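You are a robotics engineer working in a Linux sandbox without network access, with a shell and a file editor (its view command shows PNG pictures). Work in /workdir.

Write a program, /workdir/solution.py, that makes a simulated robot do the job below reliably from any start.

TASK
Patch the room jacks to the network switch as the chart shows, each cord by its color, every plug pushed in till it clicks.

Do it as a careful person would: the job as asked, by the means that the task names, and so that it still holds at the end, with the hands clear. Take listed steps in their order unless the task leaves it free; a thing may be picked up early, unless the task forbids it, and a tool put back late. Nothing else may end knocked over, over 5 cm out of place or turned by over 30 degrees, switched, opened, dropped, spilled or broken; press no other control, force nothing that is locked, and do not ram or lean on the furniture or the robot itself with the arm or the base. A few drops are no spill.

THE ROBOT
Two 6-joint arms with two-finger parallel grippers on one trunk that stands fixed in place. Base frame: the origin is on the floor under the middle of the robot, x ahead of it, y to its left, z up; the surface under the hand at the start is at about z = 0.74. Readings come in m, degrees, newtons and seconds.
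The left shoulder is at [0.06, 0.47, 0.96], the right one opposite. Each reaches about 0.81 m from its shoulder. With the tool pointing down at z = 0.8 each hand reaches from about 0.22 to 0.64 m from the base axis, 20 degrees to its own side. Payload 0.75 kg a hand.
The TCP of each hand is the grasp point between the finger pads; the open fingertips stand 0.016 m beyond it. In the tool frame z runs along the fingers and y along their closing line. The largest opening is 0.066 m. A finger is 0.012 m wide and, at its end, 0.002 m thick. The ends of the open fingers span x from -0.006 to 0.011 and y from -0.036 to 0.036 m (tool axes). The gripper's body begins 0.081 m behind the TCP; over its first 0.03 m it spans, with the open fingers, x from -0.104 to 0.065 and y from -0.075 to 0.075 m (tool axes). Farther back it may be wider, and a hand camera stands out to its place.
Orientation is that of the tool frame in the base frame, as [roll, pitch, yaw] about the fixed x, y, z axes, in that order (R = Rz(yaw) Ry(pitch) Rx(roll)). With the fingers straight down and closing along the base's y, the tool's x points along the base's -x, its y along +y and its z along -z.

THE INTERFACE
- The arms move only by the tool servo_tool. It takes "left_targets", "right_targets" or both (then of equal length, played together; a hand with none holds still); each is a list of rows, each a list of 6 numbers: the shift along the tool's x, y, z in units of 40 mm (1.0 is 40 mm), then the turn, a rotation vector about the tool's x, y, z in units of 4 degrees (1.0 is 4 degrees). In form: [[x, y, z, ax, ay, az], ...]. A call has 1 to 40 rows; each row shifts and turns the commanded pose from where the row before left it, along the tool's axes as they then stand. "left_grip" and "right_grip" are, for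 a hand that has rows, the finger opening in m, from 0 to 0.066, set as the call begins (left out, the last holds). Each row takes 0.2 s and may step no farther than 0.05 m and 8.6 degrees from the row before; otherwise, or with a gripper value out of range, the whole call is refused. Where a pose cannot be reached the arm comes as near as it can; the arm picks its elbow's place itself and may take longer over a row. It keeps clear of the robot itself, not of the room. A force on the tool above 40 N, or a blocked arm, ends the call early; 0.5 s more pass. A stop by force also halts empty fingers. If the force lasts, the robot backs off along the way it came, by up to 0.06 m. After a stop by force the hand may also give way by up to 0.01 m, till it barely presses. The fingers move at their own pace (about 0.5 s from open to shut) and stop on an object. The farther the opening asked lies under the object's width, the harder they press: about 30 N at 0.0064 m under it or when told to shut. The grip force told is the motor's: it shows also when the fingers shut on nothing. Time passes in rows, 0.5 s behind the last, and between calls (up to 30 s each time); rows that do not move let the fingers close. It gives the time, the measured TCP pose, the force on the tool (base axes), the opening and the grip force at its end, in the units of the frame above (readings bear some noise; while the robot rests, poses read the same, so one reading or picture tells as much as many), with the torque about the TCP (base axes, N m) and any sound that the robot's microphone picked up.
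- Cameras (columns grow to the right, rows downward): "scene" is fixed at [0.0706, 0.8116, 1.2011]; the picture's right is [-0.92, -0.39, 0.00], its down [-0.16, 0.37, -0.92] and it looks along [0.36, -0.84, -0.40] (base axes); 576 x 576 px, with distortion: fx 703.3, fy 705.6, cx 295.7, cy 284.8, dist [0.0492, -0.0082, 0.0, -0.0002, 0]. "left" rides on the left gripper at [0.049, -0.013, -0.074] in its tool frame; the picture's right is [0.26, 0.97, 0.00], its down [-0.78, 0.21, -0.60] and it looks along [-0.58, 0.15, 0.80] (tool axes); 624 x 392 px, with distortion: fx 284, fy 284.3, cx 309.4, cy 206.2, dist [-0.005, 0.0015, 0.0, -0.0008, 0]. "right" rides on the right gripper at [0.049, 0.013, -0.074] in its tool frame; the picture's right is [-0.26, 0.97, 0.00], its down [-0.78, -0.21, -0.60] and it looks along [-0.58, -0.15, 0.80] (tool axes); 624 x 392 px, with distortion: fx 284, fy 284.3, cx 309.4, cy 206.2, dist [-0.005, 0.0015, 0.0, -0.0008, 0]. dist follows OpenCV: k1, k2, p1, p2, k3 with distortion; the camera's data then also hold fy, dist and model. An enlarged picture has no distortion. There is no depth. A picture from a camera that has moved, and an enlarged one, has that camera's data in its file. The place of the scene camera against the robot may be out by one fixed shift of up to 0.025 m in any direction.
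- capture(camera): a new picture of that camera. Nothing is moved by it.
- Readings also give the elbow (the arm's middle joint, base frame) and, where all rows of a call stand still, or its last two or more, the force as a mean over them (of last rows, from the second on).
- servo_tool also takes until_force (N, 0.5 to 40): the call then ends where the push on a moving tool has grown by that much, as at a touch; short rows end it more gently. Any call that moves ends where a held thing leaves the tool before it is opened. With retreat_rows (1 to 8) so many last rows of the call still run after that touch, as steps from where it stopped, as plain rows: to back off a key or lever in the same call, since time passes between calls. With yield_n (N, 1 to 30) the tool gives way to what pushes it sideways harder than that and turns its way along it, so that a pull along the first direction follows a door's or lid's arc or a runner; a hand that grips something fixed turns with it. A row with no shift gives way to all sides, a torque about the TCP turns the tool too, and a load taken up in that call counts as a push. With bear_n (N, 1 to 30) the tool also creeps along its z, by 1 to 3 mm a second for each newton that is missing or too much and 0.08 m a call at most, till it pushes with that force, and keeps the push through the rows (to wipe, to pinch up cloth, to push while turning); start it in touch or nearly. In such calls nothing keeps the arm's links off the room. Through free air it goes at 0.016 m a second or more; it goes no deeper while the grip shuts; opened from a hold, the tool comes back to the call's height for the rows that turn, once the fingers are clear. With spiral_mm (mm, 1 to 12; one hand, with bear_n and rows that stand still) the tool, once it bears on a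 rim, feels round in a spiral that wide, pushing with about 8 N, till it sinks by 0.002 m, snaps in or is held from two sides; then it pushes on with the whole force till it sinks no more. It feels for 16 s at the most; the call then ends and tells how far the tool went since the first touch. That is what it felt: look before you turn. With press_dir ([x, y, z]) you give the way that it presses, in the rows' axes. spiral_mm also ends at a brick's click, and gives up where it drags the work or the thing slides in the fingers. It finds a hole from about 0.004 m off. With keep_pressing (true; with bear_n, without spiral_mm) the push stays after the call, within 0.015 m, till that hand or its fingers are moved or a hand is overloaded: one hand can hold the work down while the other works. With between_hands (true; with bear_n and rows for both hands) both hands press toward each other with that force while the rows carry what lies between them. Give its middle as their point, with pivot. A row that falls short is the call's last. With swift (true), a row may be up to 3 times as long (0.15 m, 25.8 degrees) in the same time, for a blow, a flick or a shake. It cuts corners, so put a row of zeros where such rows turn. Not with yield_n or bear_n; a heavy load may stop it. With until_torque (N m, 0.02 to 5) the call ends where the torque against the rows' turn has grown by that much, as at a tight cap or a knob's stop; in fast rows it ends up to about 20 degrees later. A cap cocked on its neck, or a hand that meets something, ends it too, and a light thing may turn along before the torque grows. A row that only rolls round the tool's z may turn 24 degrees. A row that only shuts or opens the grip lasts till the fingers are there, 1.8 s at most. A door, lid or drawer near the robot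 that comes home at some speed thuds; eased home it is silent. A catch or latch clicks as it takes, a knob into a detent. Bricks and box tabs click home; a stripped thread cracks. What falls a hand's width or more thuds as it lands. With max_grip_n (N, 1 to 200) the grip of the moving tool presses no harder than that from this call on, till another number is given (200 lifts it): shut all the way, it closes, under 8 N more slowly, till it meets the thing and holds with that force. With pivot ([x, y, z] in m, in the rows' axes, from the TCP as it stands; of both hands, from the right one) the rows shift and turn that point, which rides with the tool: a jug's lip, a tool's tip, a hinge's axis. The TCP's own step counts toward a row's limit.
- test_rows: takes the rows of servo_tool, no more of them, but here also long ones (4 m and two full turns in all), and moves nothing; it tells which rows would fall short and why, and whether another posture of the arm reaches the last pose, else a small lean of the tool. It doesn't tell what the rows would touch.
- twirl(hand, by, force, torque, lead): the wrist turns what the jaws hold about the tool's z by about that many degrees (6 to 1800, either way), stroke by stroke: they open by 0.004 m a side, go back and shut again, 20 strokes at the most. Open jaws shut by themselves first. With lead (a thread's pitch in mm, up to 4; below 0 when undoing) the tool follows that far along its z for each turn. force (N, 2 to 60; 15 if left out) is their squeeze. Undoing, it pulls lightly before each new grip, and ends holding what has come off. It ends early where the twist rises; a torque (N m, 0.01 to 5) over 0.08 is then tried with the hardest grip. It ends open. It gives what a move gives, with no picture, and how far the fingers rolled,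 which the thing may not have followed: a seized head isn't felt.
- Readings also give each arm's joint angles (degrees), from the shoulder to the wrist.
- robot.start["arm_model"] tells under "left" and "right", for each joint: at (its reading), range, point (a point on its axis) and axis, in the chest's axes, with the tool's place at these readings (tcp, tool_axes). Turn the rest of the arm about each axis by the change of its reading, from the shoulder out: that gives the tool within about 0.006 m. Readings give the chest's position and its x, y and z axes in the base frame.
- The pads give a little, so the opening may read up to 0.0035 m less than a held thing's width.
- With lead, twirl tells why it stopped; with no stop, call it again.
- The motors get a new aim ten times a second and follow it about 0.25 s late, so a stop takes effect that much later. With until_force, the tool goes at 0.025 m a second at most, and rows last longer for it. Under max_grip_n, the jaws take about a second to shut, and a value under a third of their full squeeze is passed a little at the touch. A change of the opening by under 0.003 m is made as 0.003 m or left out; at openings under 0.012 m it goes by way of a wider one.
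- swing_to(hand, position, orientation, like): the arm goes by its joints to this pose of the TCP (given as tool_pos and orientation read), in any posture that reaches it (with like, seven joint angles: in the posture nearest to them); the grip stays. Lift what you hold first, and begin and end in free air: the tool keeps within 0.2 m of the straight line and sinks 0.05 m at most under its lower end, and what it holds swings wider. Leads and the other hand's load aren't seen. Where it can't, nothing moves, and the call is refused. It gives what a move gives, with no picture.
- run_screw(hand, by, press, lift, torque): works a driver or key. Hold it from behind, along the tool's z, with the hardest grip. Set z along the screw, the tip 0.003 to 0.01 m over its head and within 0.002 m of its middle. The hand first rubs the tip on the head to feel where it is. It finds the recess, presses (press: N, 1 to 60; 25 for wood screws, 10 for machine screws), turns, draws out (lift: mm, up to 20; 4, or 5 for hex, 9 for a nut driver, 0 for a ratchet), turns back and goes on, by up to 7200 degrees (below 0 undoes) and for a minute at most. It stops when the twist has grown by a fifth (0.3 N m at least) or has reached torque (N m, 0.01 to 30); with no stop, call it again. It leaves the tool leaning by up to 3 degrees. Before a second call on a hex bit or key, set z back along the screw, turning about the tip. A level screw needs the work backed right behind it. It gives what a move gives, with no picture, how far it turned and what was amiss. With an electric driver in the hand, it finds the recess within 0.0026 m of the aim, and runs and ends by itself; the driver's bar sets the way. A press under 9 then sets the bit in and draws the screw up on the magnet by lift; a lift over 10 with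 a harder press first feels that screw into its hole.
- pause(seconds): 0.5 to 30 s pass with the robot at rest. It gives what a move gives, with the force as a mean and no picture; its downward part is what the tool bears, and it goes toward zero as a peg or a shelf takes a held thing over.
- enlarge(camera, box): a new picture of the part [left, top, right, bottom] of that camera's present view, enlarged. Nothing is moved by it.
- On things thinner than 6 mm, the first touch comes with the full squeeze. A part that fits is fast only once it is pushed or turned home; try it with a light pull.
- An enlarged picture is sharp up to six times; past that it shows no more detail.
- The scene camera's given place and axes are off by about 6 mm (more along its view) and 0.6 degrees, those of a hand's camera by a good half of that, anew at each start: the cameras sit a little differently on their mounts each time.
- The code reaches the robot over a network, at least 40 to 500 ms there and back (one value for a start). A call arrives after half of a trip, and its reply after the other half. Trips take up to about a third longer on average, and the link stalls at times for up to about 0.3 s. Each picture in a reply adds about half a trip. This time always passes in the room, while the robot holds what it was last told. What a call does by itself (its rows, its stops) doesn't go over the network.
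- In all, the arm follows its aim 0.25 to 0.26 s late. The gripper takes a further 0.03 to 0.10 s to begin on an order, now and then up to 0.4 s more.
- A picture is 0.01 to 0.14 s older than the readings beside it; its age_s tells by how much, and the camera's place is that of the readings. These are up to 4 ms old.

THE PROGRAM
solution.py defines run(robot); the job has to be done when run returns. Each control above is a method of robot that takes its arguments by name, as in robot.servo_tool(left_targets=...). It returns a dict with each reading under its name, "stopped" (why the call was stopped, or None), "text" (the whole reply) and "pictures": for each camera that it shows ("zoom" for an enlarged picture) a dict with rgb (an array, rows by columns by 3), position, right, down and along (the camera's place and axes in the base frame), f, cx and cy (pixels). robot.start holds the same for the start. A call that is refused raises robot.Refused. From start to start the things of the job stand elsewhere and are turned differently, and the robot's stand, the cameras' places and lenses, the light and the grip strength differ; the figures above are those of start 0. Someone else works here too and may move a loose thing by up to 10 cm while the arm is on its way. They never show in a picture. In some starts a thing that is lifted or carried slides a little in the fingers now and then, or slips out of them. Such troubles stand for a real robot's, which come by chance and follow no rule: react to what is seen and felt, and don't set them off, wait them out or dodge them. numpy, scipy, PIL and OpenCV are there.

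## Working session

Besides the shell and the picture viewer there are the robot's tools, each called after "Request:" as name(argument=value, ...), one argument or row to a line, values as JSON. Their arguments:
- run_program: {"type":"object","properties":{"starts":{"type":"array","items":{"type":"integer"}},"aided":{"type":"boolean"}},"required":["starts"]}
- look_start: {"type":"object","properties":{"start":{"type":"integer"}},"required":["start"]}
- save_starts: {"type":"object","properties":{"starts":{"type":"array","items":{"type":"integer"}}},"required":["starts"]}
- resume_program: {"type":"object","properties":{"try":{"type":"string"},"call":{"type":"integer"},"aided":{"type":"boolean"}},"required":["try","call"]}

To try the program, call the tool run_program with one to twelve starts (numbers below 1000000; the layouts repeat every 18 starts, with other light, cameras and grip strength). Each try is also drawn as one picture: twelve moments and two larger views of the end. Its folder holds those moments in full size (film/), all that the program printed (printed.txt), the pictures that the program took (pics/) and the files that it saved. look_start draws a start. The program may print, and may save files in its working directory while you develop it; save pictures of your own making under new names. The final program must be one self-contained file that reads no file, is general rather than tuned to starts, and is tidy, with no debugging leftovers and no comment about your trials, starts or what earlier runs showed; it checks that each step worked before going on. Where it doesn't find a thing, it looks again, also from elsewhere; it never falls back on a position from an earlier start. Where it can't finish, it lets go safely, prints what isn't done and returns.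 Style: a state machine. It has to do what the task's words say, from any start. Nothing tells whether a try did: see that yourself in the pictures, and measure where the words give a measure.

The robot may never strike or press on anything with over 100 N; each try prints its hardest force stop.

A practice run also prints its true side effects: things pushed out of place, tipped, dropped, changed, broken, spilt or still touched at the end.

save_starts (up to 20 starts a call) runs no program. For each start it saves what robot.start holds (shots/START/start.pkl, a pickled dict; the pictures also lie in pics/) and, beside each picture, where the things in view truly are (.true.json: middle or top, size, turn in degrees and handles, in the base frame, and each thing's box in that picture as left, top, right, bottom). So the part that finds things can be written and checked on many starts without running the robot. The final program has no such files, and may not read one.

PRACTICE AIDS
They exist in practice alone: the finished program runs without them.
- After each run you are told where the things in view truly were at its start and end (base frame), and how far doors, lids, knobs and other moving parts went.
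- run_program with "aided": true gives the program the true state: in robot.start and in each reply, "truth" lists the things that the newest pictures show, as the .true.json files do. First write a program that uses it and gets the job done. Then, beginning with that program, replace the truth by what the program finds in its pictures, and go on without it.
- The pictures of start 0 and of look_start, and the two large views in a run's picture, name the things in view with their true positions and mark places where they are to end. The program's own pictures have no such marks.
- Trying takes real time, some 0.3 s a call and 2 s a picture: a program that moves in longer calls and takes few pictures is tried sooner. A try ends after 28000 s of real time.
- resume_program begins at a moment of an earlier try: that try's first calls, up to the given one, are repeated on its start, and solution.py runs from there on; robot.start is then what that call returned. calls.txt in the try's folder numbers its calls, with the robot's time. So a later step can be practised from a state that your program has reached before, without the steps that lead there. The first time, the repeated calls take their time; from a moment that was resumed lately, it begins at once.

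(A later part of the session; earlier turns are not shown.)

```bash
cd /workdir && cat src/50_job.py
```

```text
# ---------------------------------------------------------------- the job

ANY_ROLL = (0, 30, -30, 60, -60, 90)
JACK_LOOKOUTS = ((6, 5), (6, 13), (13, 8), (-2, 8))
SEARCH_RADII = np.array([2.0, 2.0, 2.6, 1.5, 3.0]) * MM
PUSHING_FORCES = (7, 11, 15, 19, 23, 27, 31, 35)
MOST_PLANS, MOST_SETBACKS = 45, 24


class Job:
    """The state machine. Each state does one step, checks it and returns the next state."""

    def __init__(self, robot):
        self.robot = robot
        self.arms = [Arm(robot, name) for name in ("left", "right")]
        self.calibration = self.table = self.chart = self.plan = None
        self.labels = {}
        # The plug that is being taken (base frame), the plug in the fingers (tool frame) and its jack (base frame).
        self.seen = self.held = self.jack = None
        self.landing = self.retreat = 0
        self.entries = self.plans = self.setbacks = 0

    def run(self):
        state = self.find_panel
        while state:
            note("STATE", state.__name__)  #D
            try:
                state = state()
            except (Setback, self.robot.Refused) as setback:
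                note("SETBACK", state.__name__, setback)  #D
                self.setbacks += 1
                state = self.recover if self.setbacks < MOST_SETBACKS + 4 else None
        self.report()

    def report(self):
        if not self.chart:
            print("Not done: the panel was not found or its chart could not be read.")
            return
        missing = [f"{colour} in jack {jack + 1} from the left"
                   for colour, jacks in self.chart.items() for jack in jacks if jack not in self.table.filled]
        print("Not done: " + ", ".join(missing) if missing else "All plugs are in.")

    @property
    def panel(self):
        return self.calibration.panel

    @property
    def empty_jacks(self):
        return [jack for jack in ALL_JACKS if jack not in self.table.filled]

    @property
    def nearest_first(self):
        return sorted(self.arms, key=lambda arm: arm is not self.arm)

    # ---- moving

    @staticmethod
    def go(arm, goal, grip=None):
        """Takes the hand to the goal, above everything that stands on the table."""
        ends = [shifted(pose, (0, 0, max(0, SAFE_Z - pose[2, 3]))) for pose in (arm.pose, goal)]
        if distance(arm.pose, ends[0]) > 12 * MM:
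            arm.travel(ends[0])
        arm.travel(ends[1], goal, grip=grip)

    def park(self, arm):
        goal = leaning((0.30, 0.45 * arm.side, 1.02))
        if distance(arm.pose, goal) > 30 * MM:
            self.go(arm, goal)

    def bring(self, arm, goal):
        """Only one hand is before the panel at a time."""
        for other in self.arms:
            if other is not arm:
                self.park(other)
        self.arm = arm
        self.go(arm, goal, WIDE_OPEN)

    def lookout(self, arm, place, yaw=0, pitch=0):
        """A tool pose given in the panel's frame, drawn toward the arm's side till it is in easy reach."""
        poses = [self.panel @ leaning(np.add(place, (0, arm.side * aside, 0)), yaw, pitch) for aside in np.arange(0, 0.3, 0.02)]
        return next((pose for pose in poses if arm.margin([pose]) > 8 and np.linalg.norm(arm.wrist(pose)) < 0.555), poses[-1])

    def tool_at_plug(self, behind=0, above=0):
        """The tool pose of the grasp, or one so far behind it along the plug and above it along the fingers."""
        return backed_off(levelled(self.seen) @ frame((-behind, 0, min(behind, 1.5 * MM))) @ self.plan.grasp.tool, above)

    def tool_at_jack(self, depth, across=(0, 0)):
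        return plug_in(self.jack, depth, across) @ inverse(self.held)

    def depth_read(self):
        return apply(inverse(self.jack) @ self.arm.pose @ self.held, (NOSE[1, 0], 0, 0))[0]

    def check_hold(self):
        if not self.plan.grasp.widths[0] < self.arm.opening < self.plan.grasp.widths[1]:
            raise Setback("the fingers don't hold the plug")

    def put_down(self, held, resting):
        """Lays the plug on the table and lets it go."""
        arm = self.arm
        arm.travel(*carrying_way(arm.pose, held, shifted(resting, (0, 0, 3 * MM))), step=15 * MM, free=False)
        self.let_go()

    def let_go(self):
        """Opens the fingers and, only once they are open, draws them back."""
        arm = self.arm
        opening = max(22 * MM, min(arm.opening + 6 * MM, 28 * MM))
        for _ in range(3):
            arm.grip(opening)
            if arm.opening > opening - 4 * MM:
                break
        self.held = None
        arm.travel(backed_off(arm.pose, 50 * MM), step=12 * MM)

    # ---- looking

    def sight_panel(self, view, wide=14 * MM):
        """Finds the panel near where it is expected, and calibrates the arm by it. Gives its pose (tool frame) or None."""
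        arm = self.arm
        pose = inverse(arm.pose) @ self.panel
        steps = np.arange(-wide, wide + 0.1 * MM, 0.75 * MM)
        pose = best_shift(view, jack_edges(view, self.empty_jacks, 2 * MM), pose, grid([-8 * MM, 0, 8 * MM], steps, steps))
        pose, share, count = fit_pose([view], lambda view, _: panel_outline(view, self.empty_jacks), pose, spread(15, 3), (2, 1.2, 0.6, 0.3))
        note("  panel", arm.name, round(share, 2), count)  #D
        if share < 0.6 or count < 35:
            snap("nopanel", view, [(apply(pose, np.vstack([e.points for e in panel_outline(view, self.empty_jacks)])), (0, 0, 255))])  #D
            return None
        self.learn_panel(view, pose, count)
        return pose

    def learn_panel(self, view, pose, count):
        """The face's few edges tell its pitch poorly, and its other angles only where several jacks show."""
        turn = 0.7 if count > 150 else 2.0
        self.calibration.learn_panel(self.arm, pose, middle_in_sight(view, pose), spread(1.5, (turn, 6, turn)))

    def unseen(self, colour):
        table = self.table
        return 2 - list(table.filled.values()).count(colour) - sum(plug.colour == colour for plug in table.plugs)

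    def still_lying(self, view, plug):
        """Whether the view shows the plug where it lay before."""
        pose = inverse(self.arm.pose) @ plug.pose @ frame(roll=plug.roll)
        return shift_onto_plug(view, plug.colour, pose, 4 * MM)[1] > 0.75

    def loose_plugs(self, view, colour, known):
        """The plugs of a colour that the view shows lying on the table, beside those that are known."""
        arm, tool, found = self.arm, self.arm.pose, []
        seated = [view.project(apply(inverse(tool) @ self.table.at_jack(jack, SEATED_DEPTH), BOOT.mean(0))) for jack in self.table.filled]
        for place in boot_places(view, tool, colour, apply(self.panel, (-0.15, 0, 0))[:2], (0.15, 0.42)):
            pixel = view.project(apply(inverse(tool), place))
            if (any(np.linalg.norm(pixel - other) < 12 for other in seated)
                    or any(np.linalg.norm(place - apply(plug.pose, BOOT.mean(0))) < 12 * MM for plug in known + found)):
                continue
            pose, rating = match_plug(view, tool, colour, place, range(0, 360, 10))
            if rating < 0.5:
                continue
            close = arm.look_closely(apply(pose, corners([[-0.045, -0.02, -0.01], [0.025, 0.02, 0.01]]))).of_colour(colour)
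            pose, share = fit_lying_plug(close, colour, shift_onto_plug(close, colour, pose, 4 * MM)[0], ANY_ROLL)
            rating = rate_plug(close, colour, pose, np.zeros((1, 3)))[0]
            note("  plug", colour, rpy(inverse(self.panel) @ tool @ pose), round(share, 2), round(rating, 2))  #D
            snap("plug", close, [(plugpts(close, pose), (0, 255, 255))])  #D
            if rating > 0.45 and share > 0.5 and rating + share > 1.2:
                plug = lying_plug(colour, tool @ right_way_round(close, pose))
                if all(distance(plug.pose, other.pose) > 12 * MM for other in known + found):
                    found.append(plug)
                    if not self.plans:
                        self.calibration.learn_height(arm, pose)
                        tool = arm.pose
            if len(found) == self.unseen(colour):
                break
        return found

    def spot_plugs(self, view, earlier):
        """Adds the plugs that the view shows to those on the table. Those that lie as they did earlier need no closer look."""
        table = self.table
        for colour in self.chart:
            own = view.of_colour(colour)
            for plug in earlier:
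                known = [other for other in table.plugs if other.colour == colour]
                if (plug.colour == colour and self.unseen(colour) and self.still_lying(own, plug)
                        and all(distance(plug.pose, other.pose) > 12 * MM for other in known)):
                    table.plugs.append(plug)
            if self.unseen(colour):
                table.plugs += self.loose_plugs(own, colour, [plug for plug in table.plugs if plug.colour == colour])

    def sight_plug(self, wide, rolls=(0,)):
        """Measures the plug that is to be taken, if it lies within this distance of where it was last seen.
        Tells whether it was seen."""
        arm, colour = self.arm, self.plan.plug.colour
        expected = inverse(arm.pose) @ self.seen
        view = arm.look_closely(apply(expected, corners(PLUG_BODY + np.array([[-1], [1]]) * (wide + 2 * MM)))).of_colour(colour)
        pose, share = fit_lying_plug(view, colour, shift_onto_plug(view, colour, expected, wide)[0], rolls)
        rating = rate_plug(view, colour, pose, np.zeros((1, 3)))[0]
        note("  sight plug", rpy(inverse(expected) @ pose), round(share, 2), round(rating, 2), contact_contrast(view, pose))  #D
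        snap("sight", view, [(plugpts(view, pose), (0, 255, 255))])  #D
        if rating < 0.45 or share < 0.45 or rating + share < 1.1 or distance(pose, expected) > 2 * wide + 2 * MM:
            return False
        self.seen = arm.pose @ (right_way_round(view, pose) if rolls is ANY_ROLL else pose)
        return True

    def sight_held(self):
        """Measures how the plug sits between the fingers, and checks that it can be pushed in so."""
        arm = self.arm
        self.check_hold()
        view = arm.look_closely(apply(self.held, np.array([[-41, -6, -7], [-41, 6, -7], [18, -10, 8], [18, 10, 8]]) * MM))
        pose, share = fit_held_plug(view, self.held)
        note("  held", rpy(inverse(self.plan.grasp.held) @ pose), round(share, 2), contact_contrast(view, pose))  #D
        snap("held", view, [(plugpts(view, pose), (0, 255, 255))])  #D
        gripped = apply(inverse(pose), BETWEEN_TIPS)
        if share < 0.5 or not -20 * MM < gripped[0] < -4 * MM or not -8 * MM < gripped[2] < 3 * MM:
            raise Setback("the plug sits badly in the fingers")
        if share > 0.7 and right_way_round(view, pose) is not pose:
            raise Setback("the plug is upside down")
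        tool = self.table.at_jack(self.plan.jack, SEATED_DEPTH) @ inverse(pose)
        if arm.margin([tool]) < 0.5 or self.table.clearance(apply(tool, hand_points(arm.opening)), self.table.filled) < 0.5 * MM:
            raise Setback("the hand has no room at the jack")
        self.held = pose

    def sight_jack(self, wide, deviations):
        """Measures where the jack is, if it lies within this distance of where it is expected. Tells whether it was seen."""
        arm, pose = self.arm, inverse(self.arm.pose) @ self.jack
        view = arm.look_closely(apply(pose, grid([0], [-1, 1], [-0.6, 1.1]) * (wide + 14 * MM)))
        view.hide(apply(self.held, corners(part)) for part in (NOSE, BOOT))
        seen, rating = match_jack(view, pose, wide)
        seen, share, count = fit_pose([view], jack_outline(self.plan.jack, self.empty_jacks), seen, deviations, (1.0, 0.6, 0.3, 0.3))
        note("  jack", rpy(inverse(pose) @ seen), round(rating, 2), round(share, 2), count)  #D
        snap("jack", view, [(apply(seen, np.vstack([e.points for e in jack_outline(self.plan.jack, self.empty_jacks)(view, seen)])), (0, 0, 255))])  #D
        if rating < 0.4 or share < 0.55 or count < 15:
            return False
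        seen = arm.pose @ seen
        self.jack = frame(seen[:3, 3], roll=np.arcsin(seen[2, 1]) / DEG, yaw=heading(seen))
        return True

    # ---- states

    def find_panel(self):
        for x, z, pitch in ((0.32, 0.92, 40), (0.28, 0.96, 30), (0.38, 0.90, 40)):
            for arm, y in itertools.product(self.arms, (0.15, 0.02, 0.32)):
                self.bring(arm, leaning((x, y * arm.side, z), 0, pitch))
                view = arm.look()
                seen = search_panel(view, arm.pose)
                if seen is not None:
                    self.calibration = Calibration(self.arms, arm.pose @ seen)
                    self.table = Table(self.arms, self.calibration)
                    self.learn_panel(view, seen, 0)
                    return self.calibrate
        return self.withdraw

    def calibrate(self):
        """Each arm looks at the panel from several sides, to learn the errors of its readings."""
        for arm in self.nearest_first:
            self.bring(arm, self.lookout(arm, (-0.14, 0, 0.13), 0, 40))
            view = arm.look()
            seen = search_panel(view, arm.pose)
            if seen is not None:
                self.learn_panel(view, seen, 0)
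            for place, yaw, pitch in (((-0.09, 0.05, 0.07), 0, 20), ((-0.12, 0.15, 0.08), -35, 10),
                                      ((-0.11, 0, 0.08), 30, 15), ((-0.19, 0.05, 0.12), 0, 15)):
                arm.travel(self.lookout(arm, np.multiply(place, (1, arm.side, 1)), yaw * arm.side, pitch))
                self.sight_panel(arm.look())
        note("PANEL", rpy(self.panel))  #D
        return self.read_labels

    def read_labels(self):
        """Reads what is written over each jack."""
        self.labels = {}
        for arm, aside in itertools.product(self.nearest_first, (0, 0.08, -0.08)):
            self.bring(arm, self.lookout(arm, (-0.14, aside, 0.13), 0, 45))
            for row in (ROOM_JACKS, SWITCH_JACKS):
                unread = [jack for jack in ALL_JACKS if JACK_Y[jack] in row and jack not in self.labels]
                if unread:
                    view = arm.look_closely(apply(inverse(arm.pose) @ self.panel, corners(box_of(row) * [0, 1, 1])))
                    panel = self.sight_panel(view)
                    snap("labels", view)  #D
                    for jack in unread * (panel is not None):
                        label = jack_label(view, panel, jack)
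                        if label:
                            self.labels[jack] = label
            if len(self.labels) == len(JACK_Y):
                return self.read_chart
        raise Setback("the labels can't be read")

    def read_chart(self):
        """Reads from the chart which room jack and which port each colour joins."""
        rooms = {jack: label for jack, label in self.labels.items() if JACK_Y[jack] in ROOM_JACKS}
        ports = {jack: label for jack, label in self.labels.items() if jack not in rooms}
        for arm, (aside, yaw) in itertools.product(self.nearest_first, ((-0.06, 0), (-0.06, 14), (-0.06, -14), (0.1, -25), (-0.2, 25))):
            self.bring(arm, self.lookout(arm, (-0.16, aside, 0.2), yaw, 15))
            panel = inverse(arm.pose) @ self.panel
            view = arm.look_closely(apply(panel, corners(CHART_AREA)))
            snap("chart", view)  #D
            keep("chart", (panel, self.labels))  #D
            rows = chart_rows(view, panel)
            chart = {colour: (same_word(room, rooms), same_word(port, ports)) for colour, (room, port) in rows.items()}
            note("CHART", chart)  #D
            if len(set(itertools.chain(*chart.values())) - {None}) == 2 * len(COLOURS):
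                self.chart = chart
                return self.survey
        raise Setback("the chart can't be read")

    def survey(self):
        """Looks over the table till all loose plugs are found."""
        table = self.table
        self.plan = self.jack = None
        if len(table.filled) == 2 * len(self.chart):
            return self.verify
        earlier, table.plugs = table.plugs, []
        for aside, arm, (x, pitch) in itertools.product((0, 0.2), self.nearest_first, ((-0.2, 5), (-0.26, -5), (-0.14, 15))):
            self.bring(arm, self.lookout(arm, (x, aside * arm.side, 0.2), -10 * arm.side, pitch))
            view = arm.look()
            self.sight_panel(view)
            snap("scan", view)  #D
            self.spot_plugs(view, earlier)
            table.note_cords(view, arm.pose)
            if not any(self.unseen(colour) for colour in self.chart):
                break
        show_table(self)  #D
        return self.choose

    def choose(self):
        self.plans += 1
        if self.plans > MOST_PLANS:
            return self.withdraw
        self.plan = self.table.next_plan(self.chart)
        if not self.plan:
            raise Setback("no plug that can be taken was seen")
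        show_plan(self)  #D
        return self.peek

    def peek(self):
        """Looks down the way that the fingers will come, to see whether the plug still lies as planned and what lies across it."""
        plan, table = self.plan, self.table
        arm, planned = plan.arm, plan.plug
        self.bring(arm, peephole(arm, planned.pose @ plan.grasp.tool))
        self.seen = planned.pose @ frame(roll=planned.roll)
        if not self.sight_plug(12 * MM, ANY_ROLL):
            table.plugs = table.others(planned)
            raise Setback("the plug is not where it was")
        plug, (low, high) = lying_plug(planned.colour, self.seen), plan.grasp.rolls
        if (distance(plug.pose, planned.pose) > 14 * MM or abs(heading(inverse(planned.pose) @ plug.pose)) > 14
                or not low - 5 < plug.roll < high + 5):
            table.plugs = table.others(planned) + [plug]
            return self.choose
        pose = inverse(arm.pose) @ levelled(self.seen)
        view = arm.look_closely(apply(pose, corners(np.array([[-75, -22, -6], [20, 22, 15]]) * MM)))
        self.landing, self.retreat = table.way_in(plan, view, pose)
        return self.take

    def take(self):
        """Closes in on the plug, looking again at each step, and grips it."""
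        arm, grasp = self.arm, self.plan.grasp
        self.go(arm, self.tool_at_plug(self.landing, HOVER), grasp.opening)
        seen = self.sight_plug(12 * MM)
        arm.travel(self.tool_at_plug(self.landing, 22 * MM), step=10 * MM)
        if not self.sight_plug(5 * MM if seen else 10 * MM) and not seen:
            raise Setback("the plug is not where it was")
        arm.travel(self.tool_at_plug(self.landing, 0 if self.landing else 4 * MM), step=6 * MM, free=not self.landing)
        self.sight_plug(3 * MM)
        goal = self.tool_at_plug()
        arm.travel(goal, step=4 * MM, free=False)
        note("  landed", rpy(inverse(goal) @ arm.pose), arm.force)  #D
        if arm.pose[2, 3] - goal[2, 3] > 4.5 * MM:
            raise Setback("the fingers came down on something")
        arm.grip(0)
        self.held = grasp.held
        note("  closed", arm.opening, rpy(inverse(goal) @ arm.pose), arm.force)  #D
        if arm.opening < grasp.widths[0]:
            raise Setback("the fingers missed the plug")
        return self.lift

    def lift(self):
        arm = self.arm
        drawn = shifted(arm.pose, levelled(self.seen)[:3, :3] @ (-self.retreat, 0, self.retreat / 15))
        arm.travel(drawn, backed_off(drawn, HOVER), step=12 * MM)
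        self.check_hold()
        return self.carry if self.plan.resting is None else self.lay_down

    def lay_down(self):
        self.put_down(self.held, self.plan.resting)
        self.table.plugs = self.table.others(self.plan.plug)
        self.table.tried.append(self.plan)
        return self.survey

    def carry(self):
        self.sight_held()
        self.jack, self.entries = jack_pose(self.panel, self.plan.jack), 0
        self.arm.travel(*carrying_way(self.arm.pose, self.held, self.jack_lookouts()[0]), step=20 * MM)
        return self.find_jack

    def jack_lookouts(self):
        """Poses of the plug at which the camera sees past it to the jack."""
        return [plug_in(self.jack, -STANDOFF, (-aside * self.arm.side * MM, -below * MM)) for aside, below in JACK_LOOKOUTS]

    def find_jack(self):
        for index, place in enumerate(self.jack_lookouts()):
            if index or self.entries:
                self.arm.travel(place @ inverse(self.held), step=8 * MM)
            self.sight_held()
            if self.sight_jack(13 * MM, spread(5, (1, 2, 1))):
                return self.aim
        raise Setback("the jack is not in sight")

    def aim(self):
        """Brings the plug's tip straight before the jack and measures both once more."""
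        self.arm.travel(self.tool_at_jack(-20 * MM), self.tool_at_jack(-11 * MM), step=6 * MM)
        self.sight_held()
        self.sight_jack(4 * MM, spread(1.5, (0.5, 1.5, 0.5)))
        return self.enter

    def enter(self):
        """Sets the nose on the jack and circles it there under a light push, so that it slips in."""
        arm, steps = self.arm, np.arange(30)
        arm.clicked = False
        arm.travel(self.tool_at_jack(-4 * MM), self.tool_at_jack(1 * MM), step=3 * MM, free=False)
        show_tip(self, "in")  #D
        radii = np.minimum(1, steps / 20) * np.minimum(1, steps[::-1] / 3)
        circle = radii[:, None] * np.column_stack([np.cos(36 * DEG * steps), np.sin(36 * DEG * steps)])
        arm.press([self.tool_at_jack(1.5 * MM, SEARCH_RADII[self.entries] * point) for point in circle],
                  [self.jack[:3, :3] @ (4.5, *(2 * point)) for point in circle])
        show_tip(self, "circle")  #D
        return self.push

    def push(self):
        """Pushes harder and harder till the latch clicks, as long as the plug goes in as far as it should."""
        arm = self.arm
        for force in PUSHING_FORCES:
            arm.press([self.tool_at_jack(min(self.depth_read() + MM, SEATED_DEPTH))], [force * self.jack[:3, 0]])
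            show_tip(self, f"{force} N")  #D
            if arm.clicked:
                return self.release
            if self.depth_read() < min((force - 2) / 3, 8) * MM:
                break
        snap("blocked", arm.look_closely(apply(self.held, grid([-10, 20], [-12, 12], [-5, 12]) * MM)))  #D
        self.entries += 1
        if self.entries == len(SEARCH_RADII):
            raise Setback("the plug doesn't go in")
        self.back_out()
        return self.find_jack

    def back_out(self):
        self.arm.relax()
        self.arm.travel(shifted(self.arm.pose, -max(0, self.depth_read() + 15 * MM) * self.jack[:3, 0]), step=5 * MM, free=False)

    def release(self):
        self.table.filled[self.plan.jack] = self.plan.plug.colour
        self.table.plugs = self.table.others(self.plan.plug)
        self.arm.relax()
        self.let_go()
        return self.survey

    def verify(self):
        """Looks at the plugged jacks. One that shows no plug of its colour counts as empty again."""
        table = self.table
        unsure = dict(table.filled)
        for arm, aside, pitch in itertools.product(self.nearest_first, (0.08, -0.08), (30, 10)):
            self.bring(arm, self.lookout(arm, (-0.13, aside, 0.14), 0, pitch))
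            view = arm.look()
            snap("verify", view)  #D
            unsure = {jack: colour for jack, colour in unsure.items()
                      if not shows_boot(view, colour, inverse(arm.pose) @ table.at_jack(jack, SEATED_DEPTH))}
            note("  unsure", unsure)  #D
            if not unsure:
                return self.withdraw
        for jack in unsure:
            del table.filled[jack]
        return self.survey

    def recover(self):
        """After a setback: leaves a plug that has clicked in, lays any other back, and starts afresh."""
        arm, plan = self.arm, self.plan
        if plan and not any(plan is each for each in self.table.tried):
            self.table.tried.append(plan)
        if self.held is not None and arm.opening > 3 * MM and (arm.pose @ self.held)[2, 3] > TABLE_Z + 25 * MM:
            return self.lay_back
        if arm.pose[2, 3] < SAFE_Z - 20 * MM:
            self.let_go()
        self.held = None
        if self.setbacks >= MOST_SETBACKS:
            return self.withdraw
        return self.survey if self.chart else self.read_labels if self.table else self.find_panel

    def lay_back(self):
        """Lays the plug where it was taken or, if the arm can't get there, down where it is."""
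        arm, plan, held = self.arm, self.plan, self.held
        if self.jack is not None:
            if arm.clicked and distance(arm.pose @ held, plug_in(self.jack, SEATED_DEPTH)) < 6 * MM:
                return self.release
            self.back_out()
        self.held = None
        try:
            self.put_down(inverse(plan.grasp.tool), plan.plug.pose @ frame((-self.retreat, 0, 0)))
        except Setback:
            here = lying_plug(plan.plug.colour, arm.pose @ held).pose
            self.put_down(held, shifted(here, (min(0, self.panel[0, 3] - 80 * MM - here[0, 3]), 0, 0)))
        return self.recover

    def withdraw(self):
        for arm in self.nearest_first:
            self.park(arm)
        return None


def run(robot):
    Job(robot).run()
```

```bash
cd /workdir && cat src/40_plan.py
```

```text
# ---------------------------------------------------------------- planning

# Sections of a finger (z, front x, back x, thickness) and the rest of the hand, in tool axes.
FINGER_SECTIONS = np.array([[-80, -20, 20, 42], [-45, -20, 20, 40], [-26, -16, 21, 33], [-18, -12, 18, 24],
                            [-7, -8, 15, 14], [16, 0, 10, 2.5]]) * MM
HAND_BODY = np.vstack([grid([-45, -10, 25], np.linspace(-80, 80, 5), [-81, -111]), grid([-104], [-25, 25], [-90, -111]),
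                       grid([35, 65], [-35, 0, 35], [-62, -95]), grid([-25, 25], [-25, 25], [-140, -170, -200])]) * MM
TRUNK = (np.array([[-0.3, -0.7, 0], [0.168, 0.7, 0.842]]),
         np.array([[-0.3, 0.36, 0], [0.16, 0.7, 1.0]]), np.array([[-0.3, -0.7, 0], [0.16, -0.36, 1.0]]))
NEAREST_X, TABLE_DEPTH = 0.245, 0.25
SAFE_Z = 0.88
HOVER = 60 * MM
CARRY_Z = JACK_Z + 27 * MM
STANDOFF = 35 * MM
LEAST_MARGIN = 2.0
EASY_REACH = 0.52

Plug = namedtuple("Plug", "colour pose roll")
Grasp = namedtuple("Grasp", "tool held opening widths rolls cost")
Plan = namedtuple("Plan", "arm plug jack grasp resting cost")


def finger_skin():
    heights = np.concatenate([np.arange(16, -30, -4), np.arange(-34, -81, -9)]) * MM
    front, back, thickness = (np.interp(heights, FINGER_SECTIONS[:, 0], column) for column in FINGER_SECTIONS.T[1:])
    return np.vstack([np.column_stack([front + share * (back - front), thickness, heights]) for share in np.linspace(0, 1, 4)])


FINGER_SKIN = finger_skin()


def hand_points(opening):
    return np.vstack([finger_points(FINGER_SKIN, side, opening) for side in (1, -1)] + [HAND_BODY])


def fingertips_at(tool, place):
    """The tool pose, shifted so that the middle between the fingers' ends is at the place."""
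    return shifted(tool, place - apply(tool, BETWEEN_TIPS))


def boot_grasp(pitch, roll=0, turn=0, opening=22 * MM):
    """A firm hold on the boot's flat sides. A hand that leans aside by the roll turns the plug with it as it shuts."""
    level = fingertips_at(leaning((0, 0, 0), turn, pitch), np.array([-10, 0, -1.4]) * MM)
    tool = frame(roll=roll) @ level
    lowest = apply(tool, hand_points(opening))[:, 2].min()
    tool = shifted(tool, (0, 0, max(0, BOOT[0, 2] + 0.7 * MM - lowest)))
    cost = abs(pitch - 24) / 8 + (roll / 14.5) ** 2 + turn / 60 + (22 - opening / MM) / 2
    return Grasp(tool, inverse(level), opening, (11.3 * MM, 14.6 * MM), (roll - 32, roll + 32), cost)


def cone_pinch(roll, turn, undone=0):
    """A hold on the round cone, which stays as it lies however the hand leans aside.
    A plug that lies on its side or its back is laid down with so much of its roll undone."""
    tool = frame(roll=roll) @ leaning((0, 0, 0), turn)
    tool = fingertips_at(tool, np.array([-31.5 * MM, 0, 0]) + 2.2 * MM * tool[:3, 2])
    rolls = sorted(np.sign(undone) * np.array([45, 180])) if undone else (-60, 60)
    return Grasp(tool, inverse(tool) @ frame(roll=undone), 16 * MM, (3.5 * MM, 14.6 * MM), rolls, 4 + abs(roll) / 10 + turn / 180)


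PITCHES = (18, 25, 32, 38)
PLAIN_GRASPS = [boot_grasp(pitch) for pitch in PITCHES]
INSERTING_GRASPS = PLAIN_GRASPS + [boot_grasp(pitch, roll, 0, 20 * MM) for pitch in PITCHES
                                   for roll in (0, 8, -8, 16, -16, 22, -22, 28, -28, 36, -36)]
MOVING_GRASPS = ([boot_grasp(pitch, 0, turn) for pitch in (0, 18, 32) for turn in (0, 180)]
                 + [boot_grasp(pitch, roll, turn, 20 * MM) for pitch in (0, 18, 34) for roll in (13, -13, 26, -26) for turn in (0, 180)]
                 + [cone_pinch(roll, turn) for roll in (0, 15, -15, 24, -24, 32, -32, 40, -40) for turn in (0, 180)]
                 + [cone_pinch(roll, turn, roll + 38 * np.sign(roll)) for roll in (25, -25, 40, -40) for turn in (0, 180)])


def backed_off(tool, length):
    return tool @ frame((0, 0, -length))


def jack_pose(panel, jack):
    return panel @ frame((0, JACK_Y[jack], 0))


def plug_in(jack, depth, across=(0, 0)):
    """The pose of a plug whose tip is this deep in a jack of the given pose."""
    return jack @ frame((depth - NOSE[1, 0], *across))


def carrying_way(tool, held, end):
    """Tool poses that lift a held plug, carry it over what lies about and lower it at the end pose."""
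    raised = [shifted(plug, (0, 0, CARRY_Z - plug[2, 3])) for plug in (levelled(tool @ held), end)]
    return [plug @ inverse(held) for plug in (*raised, end)]


def peephole(arm, tool):
    """A pose high up from which the camera looks down the way that the fingers take to the tool pose."""
    upright = leaning((0, 0, 0), facing(tool), 10)
    for share in (1.0, 0.6, 0.3, 0.0):
        turn = to_vector(inverse(upright) @ tool @ frame(pitch=20)) * [0, 0, 0, share, share, share]
        pose = upright @ from_vector(turn)
        eye, sight = apply(pose, arm.mount[:3, 3]), apply(pose @ frame(pitch=-20), (0, 0, 1))
        pose[:3, 3] = apply(tool, BETWEEN_TIPS) + sight * (SAFE_Z + eye[2] - TABLE_Z) / sight[2] - eye
        if arm.margin([pose]) > 4:
            break
    return pose


def lying_plug(colour, seen):
    pose = levelled(seen)
    return Plug(colour, shifted(pose, (0, 0, LYING_Z - pose[2, 3])), roll_of(seen))


def cheapest(plans):
    return min((plan for plan in plans if plan), key=lambda plan: plan.cost, default=None)


class Table:
    """What lies before the panel, and the moves that this leaves room for."""

    CELL = 3 * MM
    AXES = np.arange(0.1, 0.7, CELL), np.arange(-0.6, 0.7, CELL)

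    def __init__(self, arms, calibration):
        self.arms, self.calibration = arms, calibration
        self.plugs, self.filled, self.tried = [], {}, []
        self.cords = np.zeros([len(axis) for axis in self.AXES], np.float32)

    @property
    def panel(self):
        return self.calibration.panel

    def others(self, plug):
        return [other for other in self.plugs if other is not plug]

    def note_cords(self, view, tool):
        pixels = view.project(apply(inverse(tool), grid(*self.AXES, [TABLE_Z + CORD_RADIUS]))).reshape(*self.cords.shape, 2)
        coloured = np.maximum.reduce([view.likeness(colour) for colour in COLOURS])
        self.cords = np.where(sample(view.clear, pixels) > 0.99, sample(coloured, pixels), self.cords)

    def clutter(self, points):
        """The share of the points (last axis but one) that have a cord or a plug under them."""
        cells = (points[..., :2] - [axis[0] for axis in self.AXES]) / self.CELL
        return sample(self.cords, cells[..., ::-1]).mean(-1)

    def at_jack(self, jack, depth):
        return plug_in(jack_pose(self.panel, jack), depth)

    # ---- costs

    def room(self, pose, grasp, filled):
        """How far the hand, and the plug that it draws out from the pose, stay from fixed things."""
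        hand, plug = hand_points(grasp.opening), apply(grasp.held, grid(np.arange(-36, 13, 8), [-6, 6], [-6, 6]) * MM)
        points = np.vstack([apply(backed_off(pose @ grasp.tool, length * MM), part)
                            for part, lengths in ((hand, (0, 12, 30, 60)), (plug, (30, 45, 60))) for length in lengths])
        return self.clearance(points, filled)

    def clearance(self, points, filled):
        local = apply(inverse(self.panel), points)
        boxes = [box_of(ROOM_JACKS), box_of(SWITCH_JACKS), PLATE]
        boxes += [PLUG_BODY + [SEATED_DEPTH - NOSE[1, 0], JACK_Y[jack], 0] for jack in filled]
        return min(min(distance_to_box(local, box).min() for box in boxes),
                   min(distance_to_box(points, box).min() for box in TRUNK))

    def hindrance(self, plug, grasp, others, filled):
        """A cost for how awkward it is to take the plug so; None where it can't be done."""
        pose, (low, high) = plug.pose, grasp.rolls
        room = self.room(pose, grasp, filled) if low <= plug.roll <= high else -1
        if room < (1.5 * MM if grasp.widths[0] > 10 * MM else -2 * MM):
            return None
        tool = pose @ grasp.tool
        fingers = apply(tool, hand_points(grasp.opening))
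        tips = apply(tool, grid([0, 5, 10], [-1, 1], [16]) * [MM, grasp.opening / 2 + 1.2 * MM, MM])
        cost = grasp.cost + 2 * ((2 * plug.roll - low - high) / (high - low)) ** 2 + max(0, 6 - room / MM) + 2 * self.clutter(tips)
        for other in others:
            if distance(other.pose, pose) < 0.1:
                gaps = [min(distance_to_box(points, part).min() for part in (NOSE, BOOT, CONE))
                        for points in (apply(inverse(other.pose), fingers), apply(inverse(other.pose), tips) * [1, 1, 0])]
                cost += 0.6 * max(0, 1 - gaps[0] / MM) + 12 * ramp(gaps[1], 1.5 * MM, -1 * MM)
        return cost

    @staticmethod
    def strain(arm, tool, held, end):
        """A cost for how near its joints' ends the arm comes in a carry; None where it can't be done."""
        drawn = backed_off(tool, HOVER)
        way = [tool, drawn] + carrying_way(drawn, held, end)
        way.append(backed_off(way[-1], HOVER))
        if arm.margin(way) < LEAST_MARGIN:
            return None
        track = arm.track(arm.joints_for(tool), way[1:], 60 * MM)
        turn = wrap(np.diff([facing(arm.forward(joints)) for joints in track])).sum()
        margin = joint_margin(track)
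        if margin < LEAST_MARGIN or abs(turn) > 185:
            return None
        return max(0, 10 - margin) / 3 + 30 * max(0, np.linalg.norm(arm.wrist(tool)) - EASY_REACH)

    def doubt(self, arm, plug, grasp):
        """A cost for the ways that have already been tried with a plug that lay there."""
        tried = [plan for plan in self.tried if plan.plug.colour == plug.colour and distance(plan.plug.pose, plug.pose) < 20 * MM]
        return sum(4 * (plan.arm is arm) * (1 + (plan.grasp is grasp)) + 3 * (plan.grasp.widths == grasp.widths) for plan in tried)

    # ---- plans

    def pushers(self, jack, grasps):
        """The arms and grasps with which a plug can be pushed into the jack, as (cost, arm, grasp).
        A stretched arm pushes badly."""
        found = []
        for arm, grasp in itertools.product(self.arms, grasps):
            tool = self.at_jack(jack, SEATED_DEPTH + 5 * MM) @ inverse(grasp.held)
            reserve, reach = arm.margin([tool]), np.linalg.norm(arm.wrist(tool))
            if reserve > LEAST_MARGIN:
                tries = sum(plan.jack == jack and plan.arm is arm and np.allclose(plan.grasp.held, grasp.held) for plan in self.tried)
                found.append((max(0, 10 - reserve) / 2 + 90 * max(0, reach - EASY_REACH) + tries, arm, grasp))
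        return found

    def insertion(self, plug, others, jack, pushers):
        """The best plan to take a plug straight into its jack, or None."""
        options, best = [], None
        for cost, arm, grasp in pushers:
            tight = self.hindrance(plug, grasp, others, self.filled) if arm.margin([plug.pose @ grasp.tool]) > LEAST_MARGIN else None
            if tight is not None:
                options.append(Plan(arm, plug, jack, grasp, None, cost + tight + self.doubt(arm, plug, grasp)))
        for plan in sorted(options, key=lambda plan: plan.cost):
            if best and plan.cost >= best.cost:
                break
            strain = self.strain(plan.arm, plug.pose @ plan.grasp.tool, plan.grasp.held, self.at_jack(jack, -STANDOFF))
            if strain is not None:
                best = cheapest([best, plan._replace(cost=plan.cost + strain)])
        return best

    def resting_places(self, plug, jack):
        """Places on the table for a plug, as (cost, pose), the nearer and clearer ones first.
        A loose cord must not trail over the table's edge."""
        places = apply(self.panel, grid(np.arange(0.045 - TABLE_DEPTH, -0.069, 0.015), np.arange(-0.26, 0.261, 0.02), [LYING_Z - JACK_Z]))
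        places = places[places[:, 0] > NEAREST_X]
        anchors = [self.at_jack(other, 0)[:3, 3] for other, colour in self.filled.items() if colour == plug.colour]
        for anchor in anchors:
            places = places[np.linalg.norm(places - anchor, axis=1) < CORD_SPAN]
        footprint = np.vstack([grid(np.arange(-42, 19, 4), np.arange(-9, 10, 3), [0]), grid([-16, -12, -8, -4], [-15, -12, 12, 15], [0])]) * MM
        lying, options = heading(plug.pose), []
        for yaw in lying - np.sign(lying) * np.arange(0, abs(lying) + 45, 25):
            clutter = self.clutter(places[:, None] + apply(frame(yaw=yaw), footprint))
            trail = -apply(inverse(self.panel), places + apply(frame(yaw=yaw), (-0.12, 0, 0)))[:, 0]
            costs = (40 * clutter + 12 * np.linalg.norm(places - plug.pose[:3, 3], axis=1) + (abs(yaw - lying) / 50) ** 2
                     + 10 * np.linalg.norm(places - self.at_jack(jack, -0.1)[:3, 3], axis=1)
                     + (20 if anchors else 60) * np.maximum(0, trail + 0.06 - TABLE_DEPTH))
            options += [(cost, frame(place, yaw=yaw)) for cost, place in zip(costs, places)]
        return sorted(options, key=lambda option: option[0])

    def relay(self, plug, jack, holds):
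        """The best plan to lay a plug where it can then be taken into its jack, or None.
        The holds are (cost, arm, grasp), the best first."""
        pushers, best, weighed = self.pushers(jack, PLAIN_GRASPS), None, 0
        for cost, resting in self.resting_places(plug, jack) * bool(holds and pushers):
            if weighed == 60 or (best and cost + holds[0][0] + min(each[0] for each in pushers) + 1.5 > best.cost):
                break
            able = [(extra, arm, grasp) for extra, arm, grasp in holds if arm.margin([resting @ inverse(grasp.held)]) > 5]
            if not able or not any(arm.margin([resting @ grasp.tool]) > 8 for _, arm, grasp in pushers):
                continue
            onward = self.insertion(Plug(plug.colour, resting, 0), self.others(plug), jack, pushers)
            for extra, arm, grasp in able[:3] * bool(onward):
                strain = self.strain(arm, plug.pose @ grasp.tool, grasp.held, resting)
                if strain is not None and self.room(resting, grasp._replace(tool=inverse(grasp.held), opening=40 * MM), self.filled) > 5 * MM:
                    best = cheapest([best, Plan(arm, plug, jack, grasp, resting, cost + extra + strain + onward.cost)])
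                    weighed += 1
                    break
        return best

    def holds(self, plug):
        """The best ways to take hold of a plug only to move it."""
        holds = []
        for grasp in MOVING_GRASPS:
            tight, tool = self.hindrance(plug, grasp, self.others(plug), self.filled), plug.pose @ grasp.tool
            for arm in self.arms * (tight is not None):
                margin = arm.margin([tool, backed_off(tool, HOVER)])
                if margin > LEAST_MARGIN:
                    holds.append((tight + max(0, 10 - margin) / 3 + self.doubt(arm, plug, grasp), arm, grasp))
        return sorted(holds, key=lambda hold: hold[0])[:8]

    def way_in(self, plan, view, plug):
        """From a peephole view of the plug (levelled, tool frame): how far behind it the fingers come down, to slide in
        under the cords that lie across it, and how far it is drawn out from under them before it is lifted."""
        grasp = plan.grasp
        ends = grid(np.linspace(-2, 12, 8) * MM, np.outer([-1, 1], grasp.opening / 2 + np.array([0, 2.5]) * MM).ravel(), np.array([16, 4]) * MM)
        cords, foreign = view.cords(COLOURS), view.cords(set(COLOURS) - {plan.plug.colour})

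        def possible(back):
            pose = plan.plug.pose @ frame((-back, 0, 0))
            return (self.room(pose, grasp, self.filled) > 3 * MM
                    and plan.arm.margin([pose @ grasp.tool, backed_off(pose @ grasp.tool, HOVER)]) > LEAST_MARGIN)

        def cost(back):
            pixels = view.project(apply(plug @ frame((-back, 0, 0)) @ grasp.tool, ends))
            return sample(cords, pixels).mean() + 2.5 * back + 0.04 * (back > 0)

        backs = [0, *itertools.takewhile(possible, np.arange(6, 43, 4) * MM)]
        landing = min((back for back in backs if back < 60 * MM + apply(grasp.tool, BETWEEN_TIPS)[0]), key=cost)
        covered = sample(foreign, view.project(apply(plug, grid(np.arange(-24, 15, 2), [-4, 4], [6]) * MM))).sum() > 1.5
        note("  way in", [round(float(cost(b)), 2) for b in backs], round(landing / MM), covered)  #D
        snap("way", view, [(apply(plug @ frame((-landing, 0, 0)) @ grasp.tool, ends), (0, 255, 255))])  #D
        return landing, backs[-1] if covered or landing else 0

    def shadow(self, plug, jack):
        """How much harder the other plugs are to take once this jack is filled."""
        def cost(other, filled):
            costs = [self.hindrance(other, grasp, self.others(other), filled) for grasp in INSERTING_GRASPS[::3] + MOVING_GRASPS
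                     if max(arm.margin([other.pose @ grasp.tool]) for arm in self.arms) > LEAST_MARGIN]
            return min([each for each in costs if each is not None], default=60)

        near = [other for other in self.others(plug) if distance(other.pose, self.at_jack(jack, 0)) < 0.14]
        return sum(cost(other, [*self.filled, jack]) - cost(other, self.filled) for other in near)

    def delay(self, plug, jack, jacks):
        """How well this step can wait. Plugs near the panel go before plugged cords hang over them. A cord's first plug
        takes the jack on the side of its bend, which moves the second least; and it is the one that has less room to move."""
        def before_panel(each):
            return -apply(inverse(self.panel), each.pose[:3, 3])[0]

        def leeway(each):
            return min(before_panel(each) - 60 * MM, TABLE_DEPTH - 60 * MM - before_panel(each), each.pose[0, 3] - NEAREST_X - 30 * MM, 0)

        delay = 60 * before_panel(plug) + self.shadow(plug, jack)
        if len(jacks) == 1:
            return delay - 4
        bend = plug.pose @ frame((-0.2, 0, 0))
        delay += 6 * (jack != min(jacks, key=lambda each: distance(self.at_jack(each, 0), bend)))
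        return delay + 12 * any(other.colour == plug.colour and leeway(other) < leeway(plug) for other in self.plugs)

    def next_plan(self, chart):
        """The step to take next, or None if no plug can be reached."""
        steps, best = [], None
        for plug in self.plugs:
            jacks = [jack for jack in chart[plug.colour] if jack not in self.filled]
            steps += [(self.delay(plug, jack, jacks), plug, jack) for jack in jacks]
        for delay, plug, jack in sorted(steps, key=lambda step: step[0]):
            if best and delay >= best.cost:
                break
            plan = self.insertion(plug, self.others(plug), jack, self.pushers(jack, INSERTING_GRASPS))
            if not plan or plan.cost > 12:
                relay = self.relay(plug, jack, self.holds(plug))
                plan = cheapest([plan, relay and relay._replace(cost=relay.cost + 3)])
            best = cheapest([best, plan and plan._replace(cost=delay + max(0, plan.cost - 8) / 3)])
            note("   option", plug.colour, rpy(inverse(self.panel) @ plug.pose)[[0, 1, 5]], jack, round(delay, 1), plan and (round(plan.cost, 1), plan.resting is not None))  #D
        return best
```

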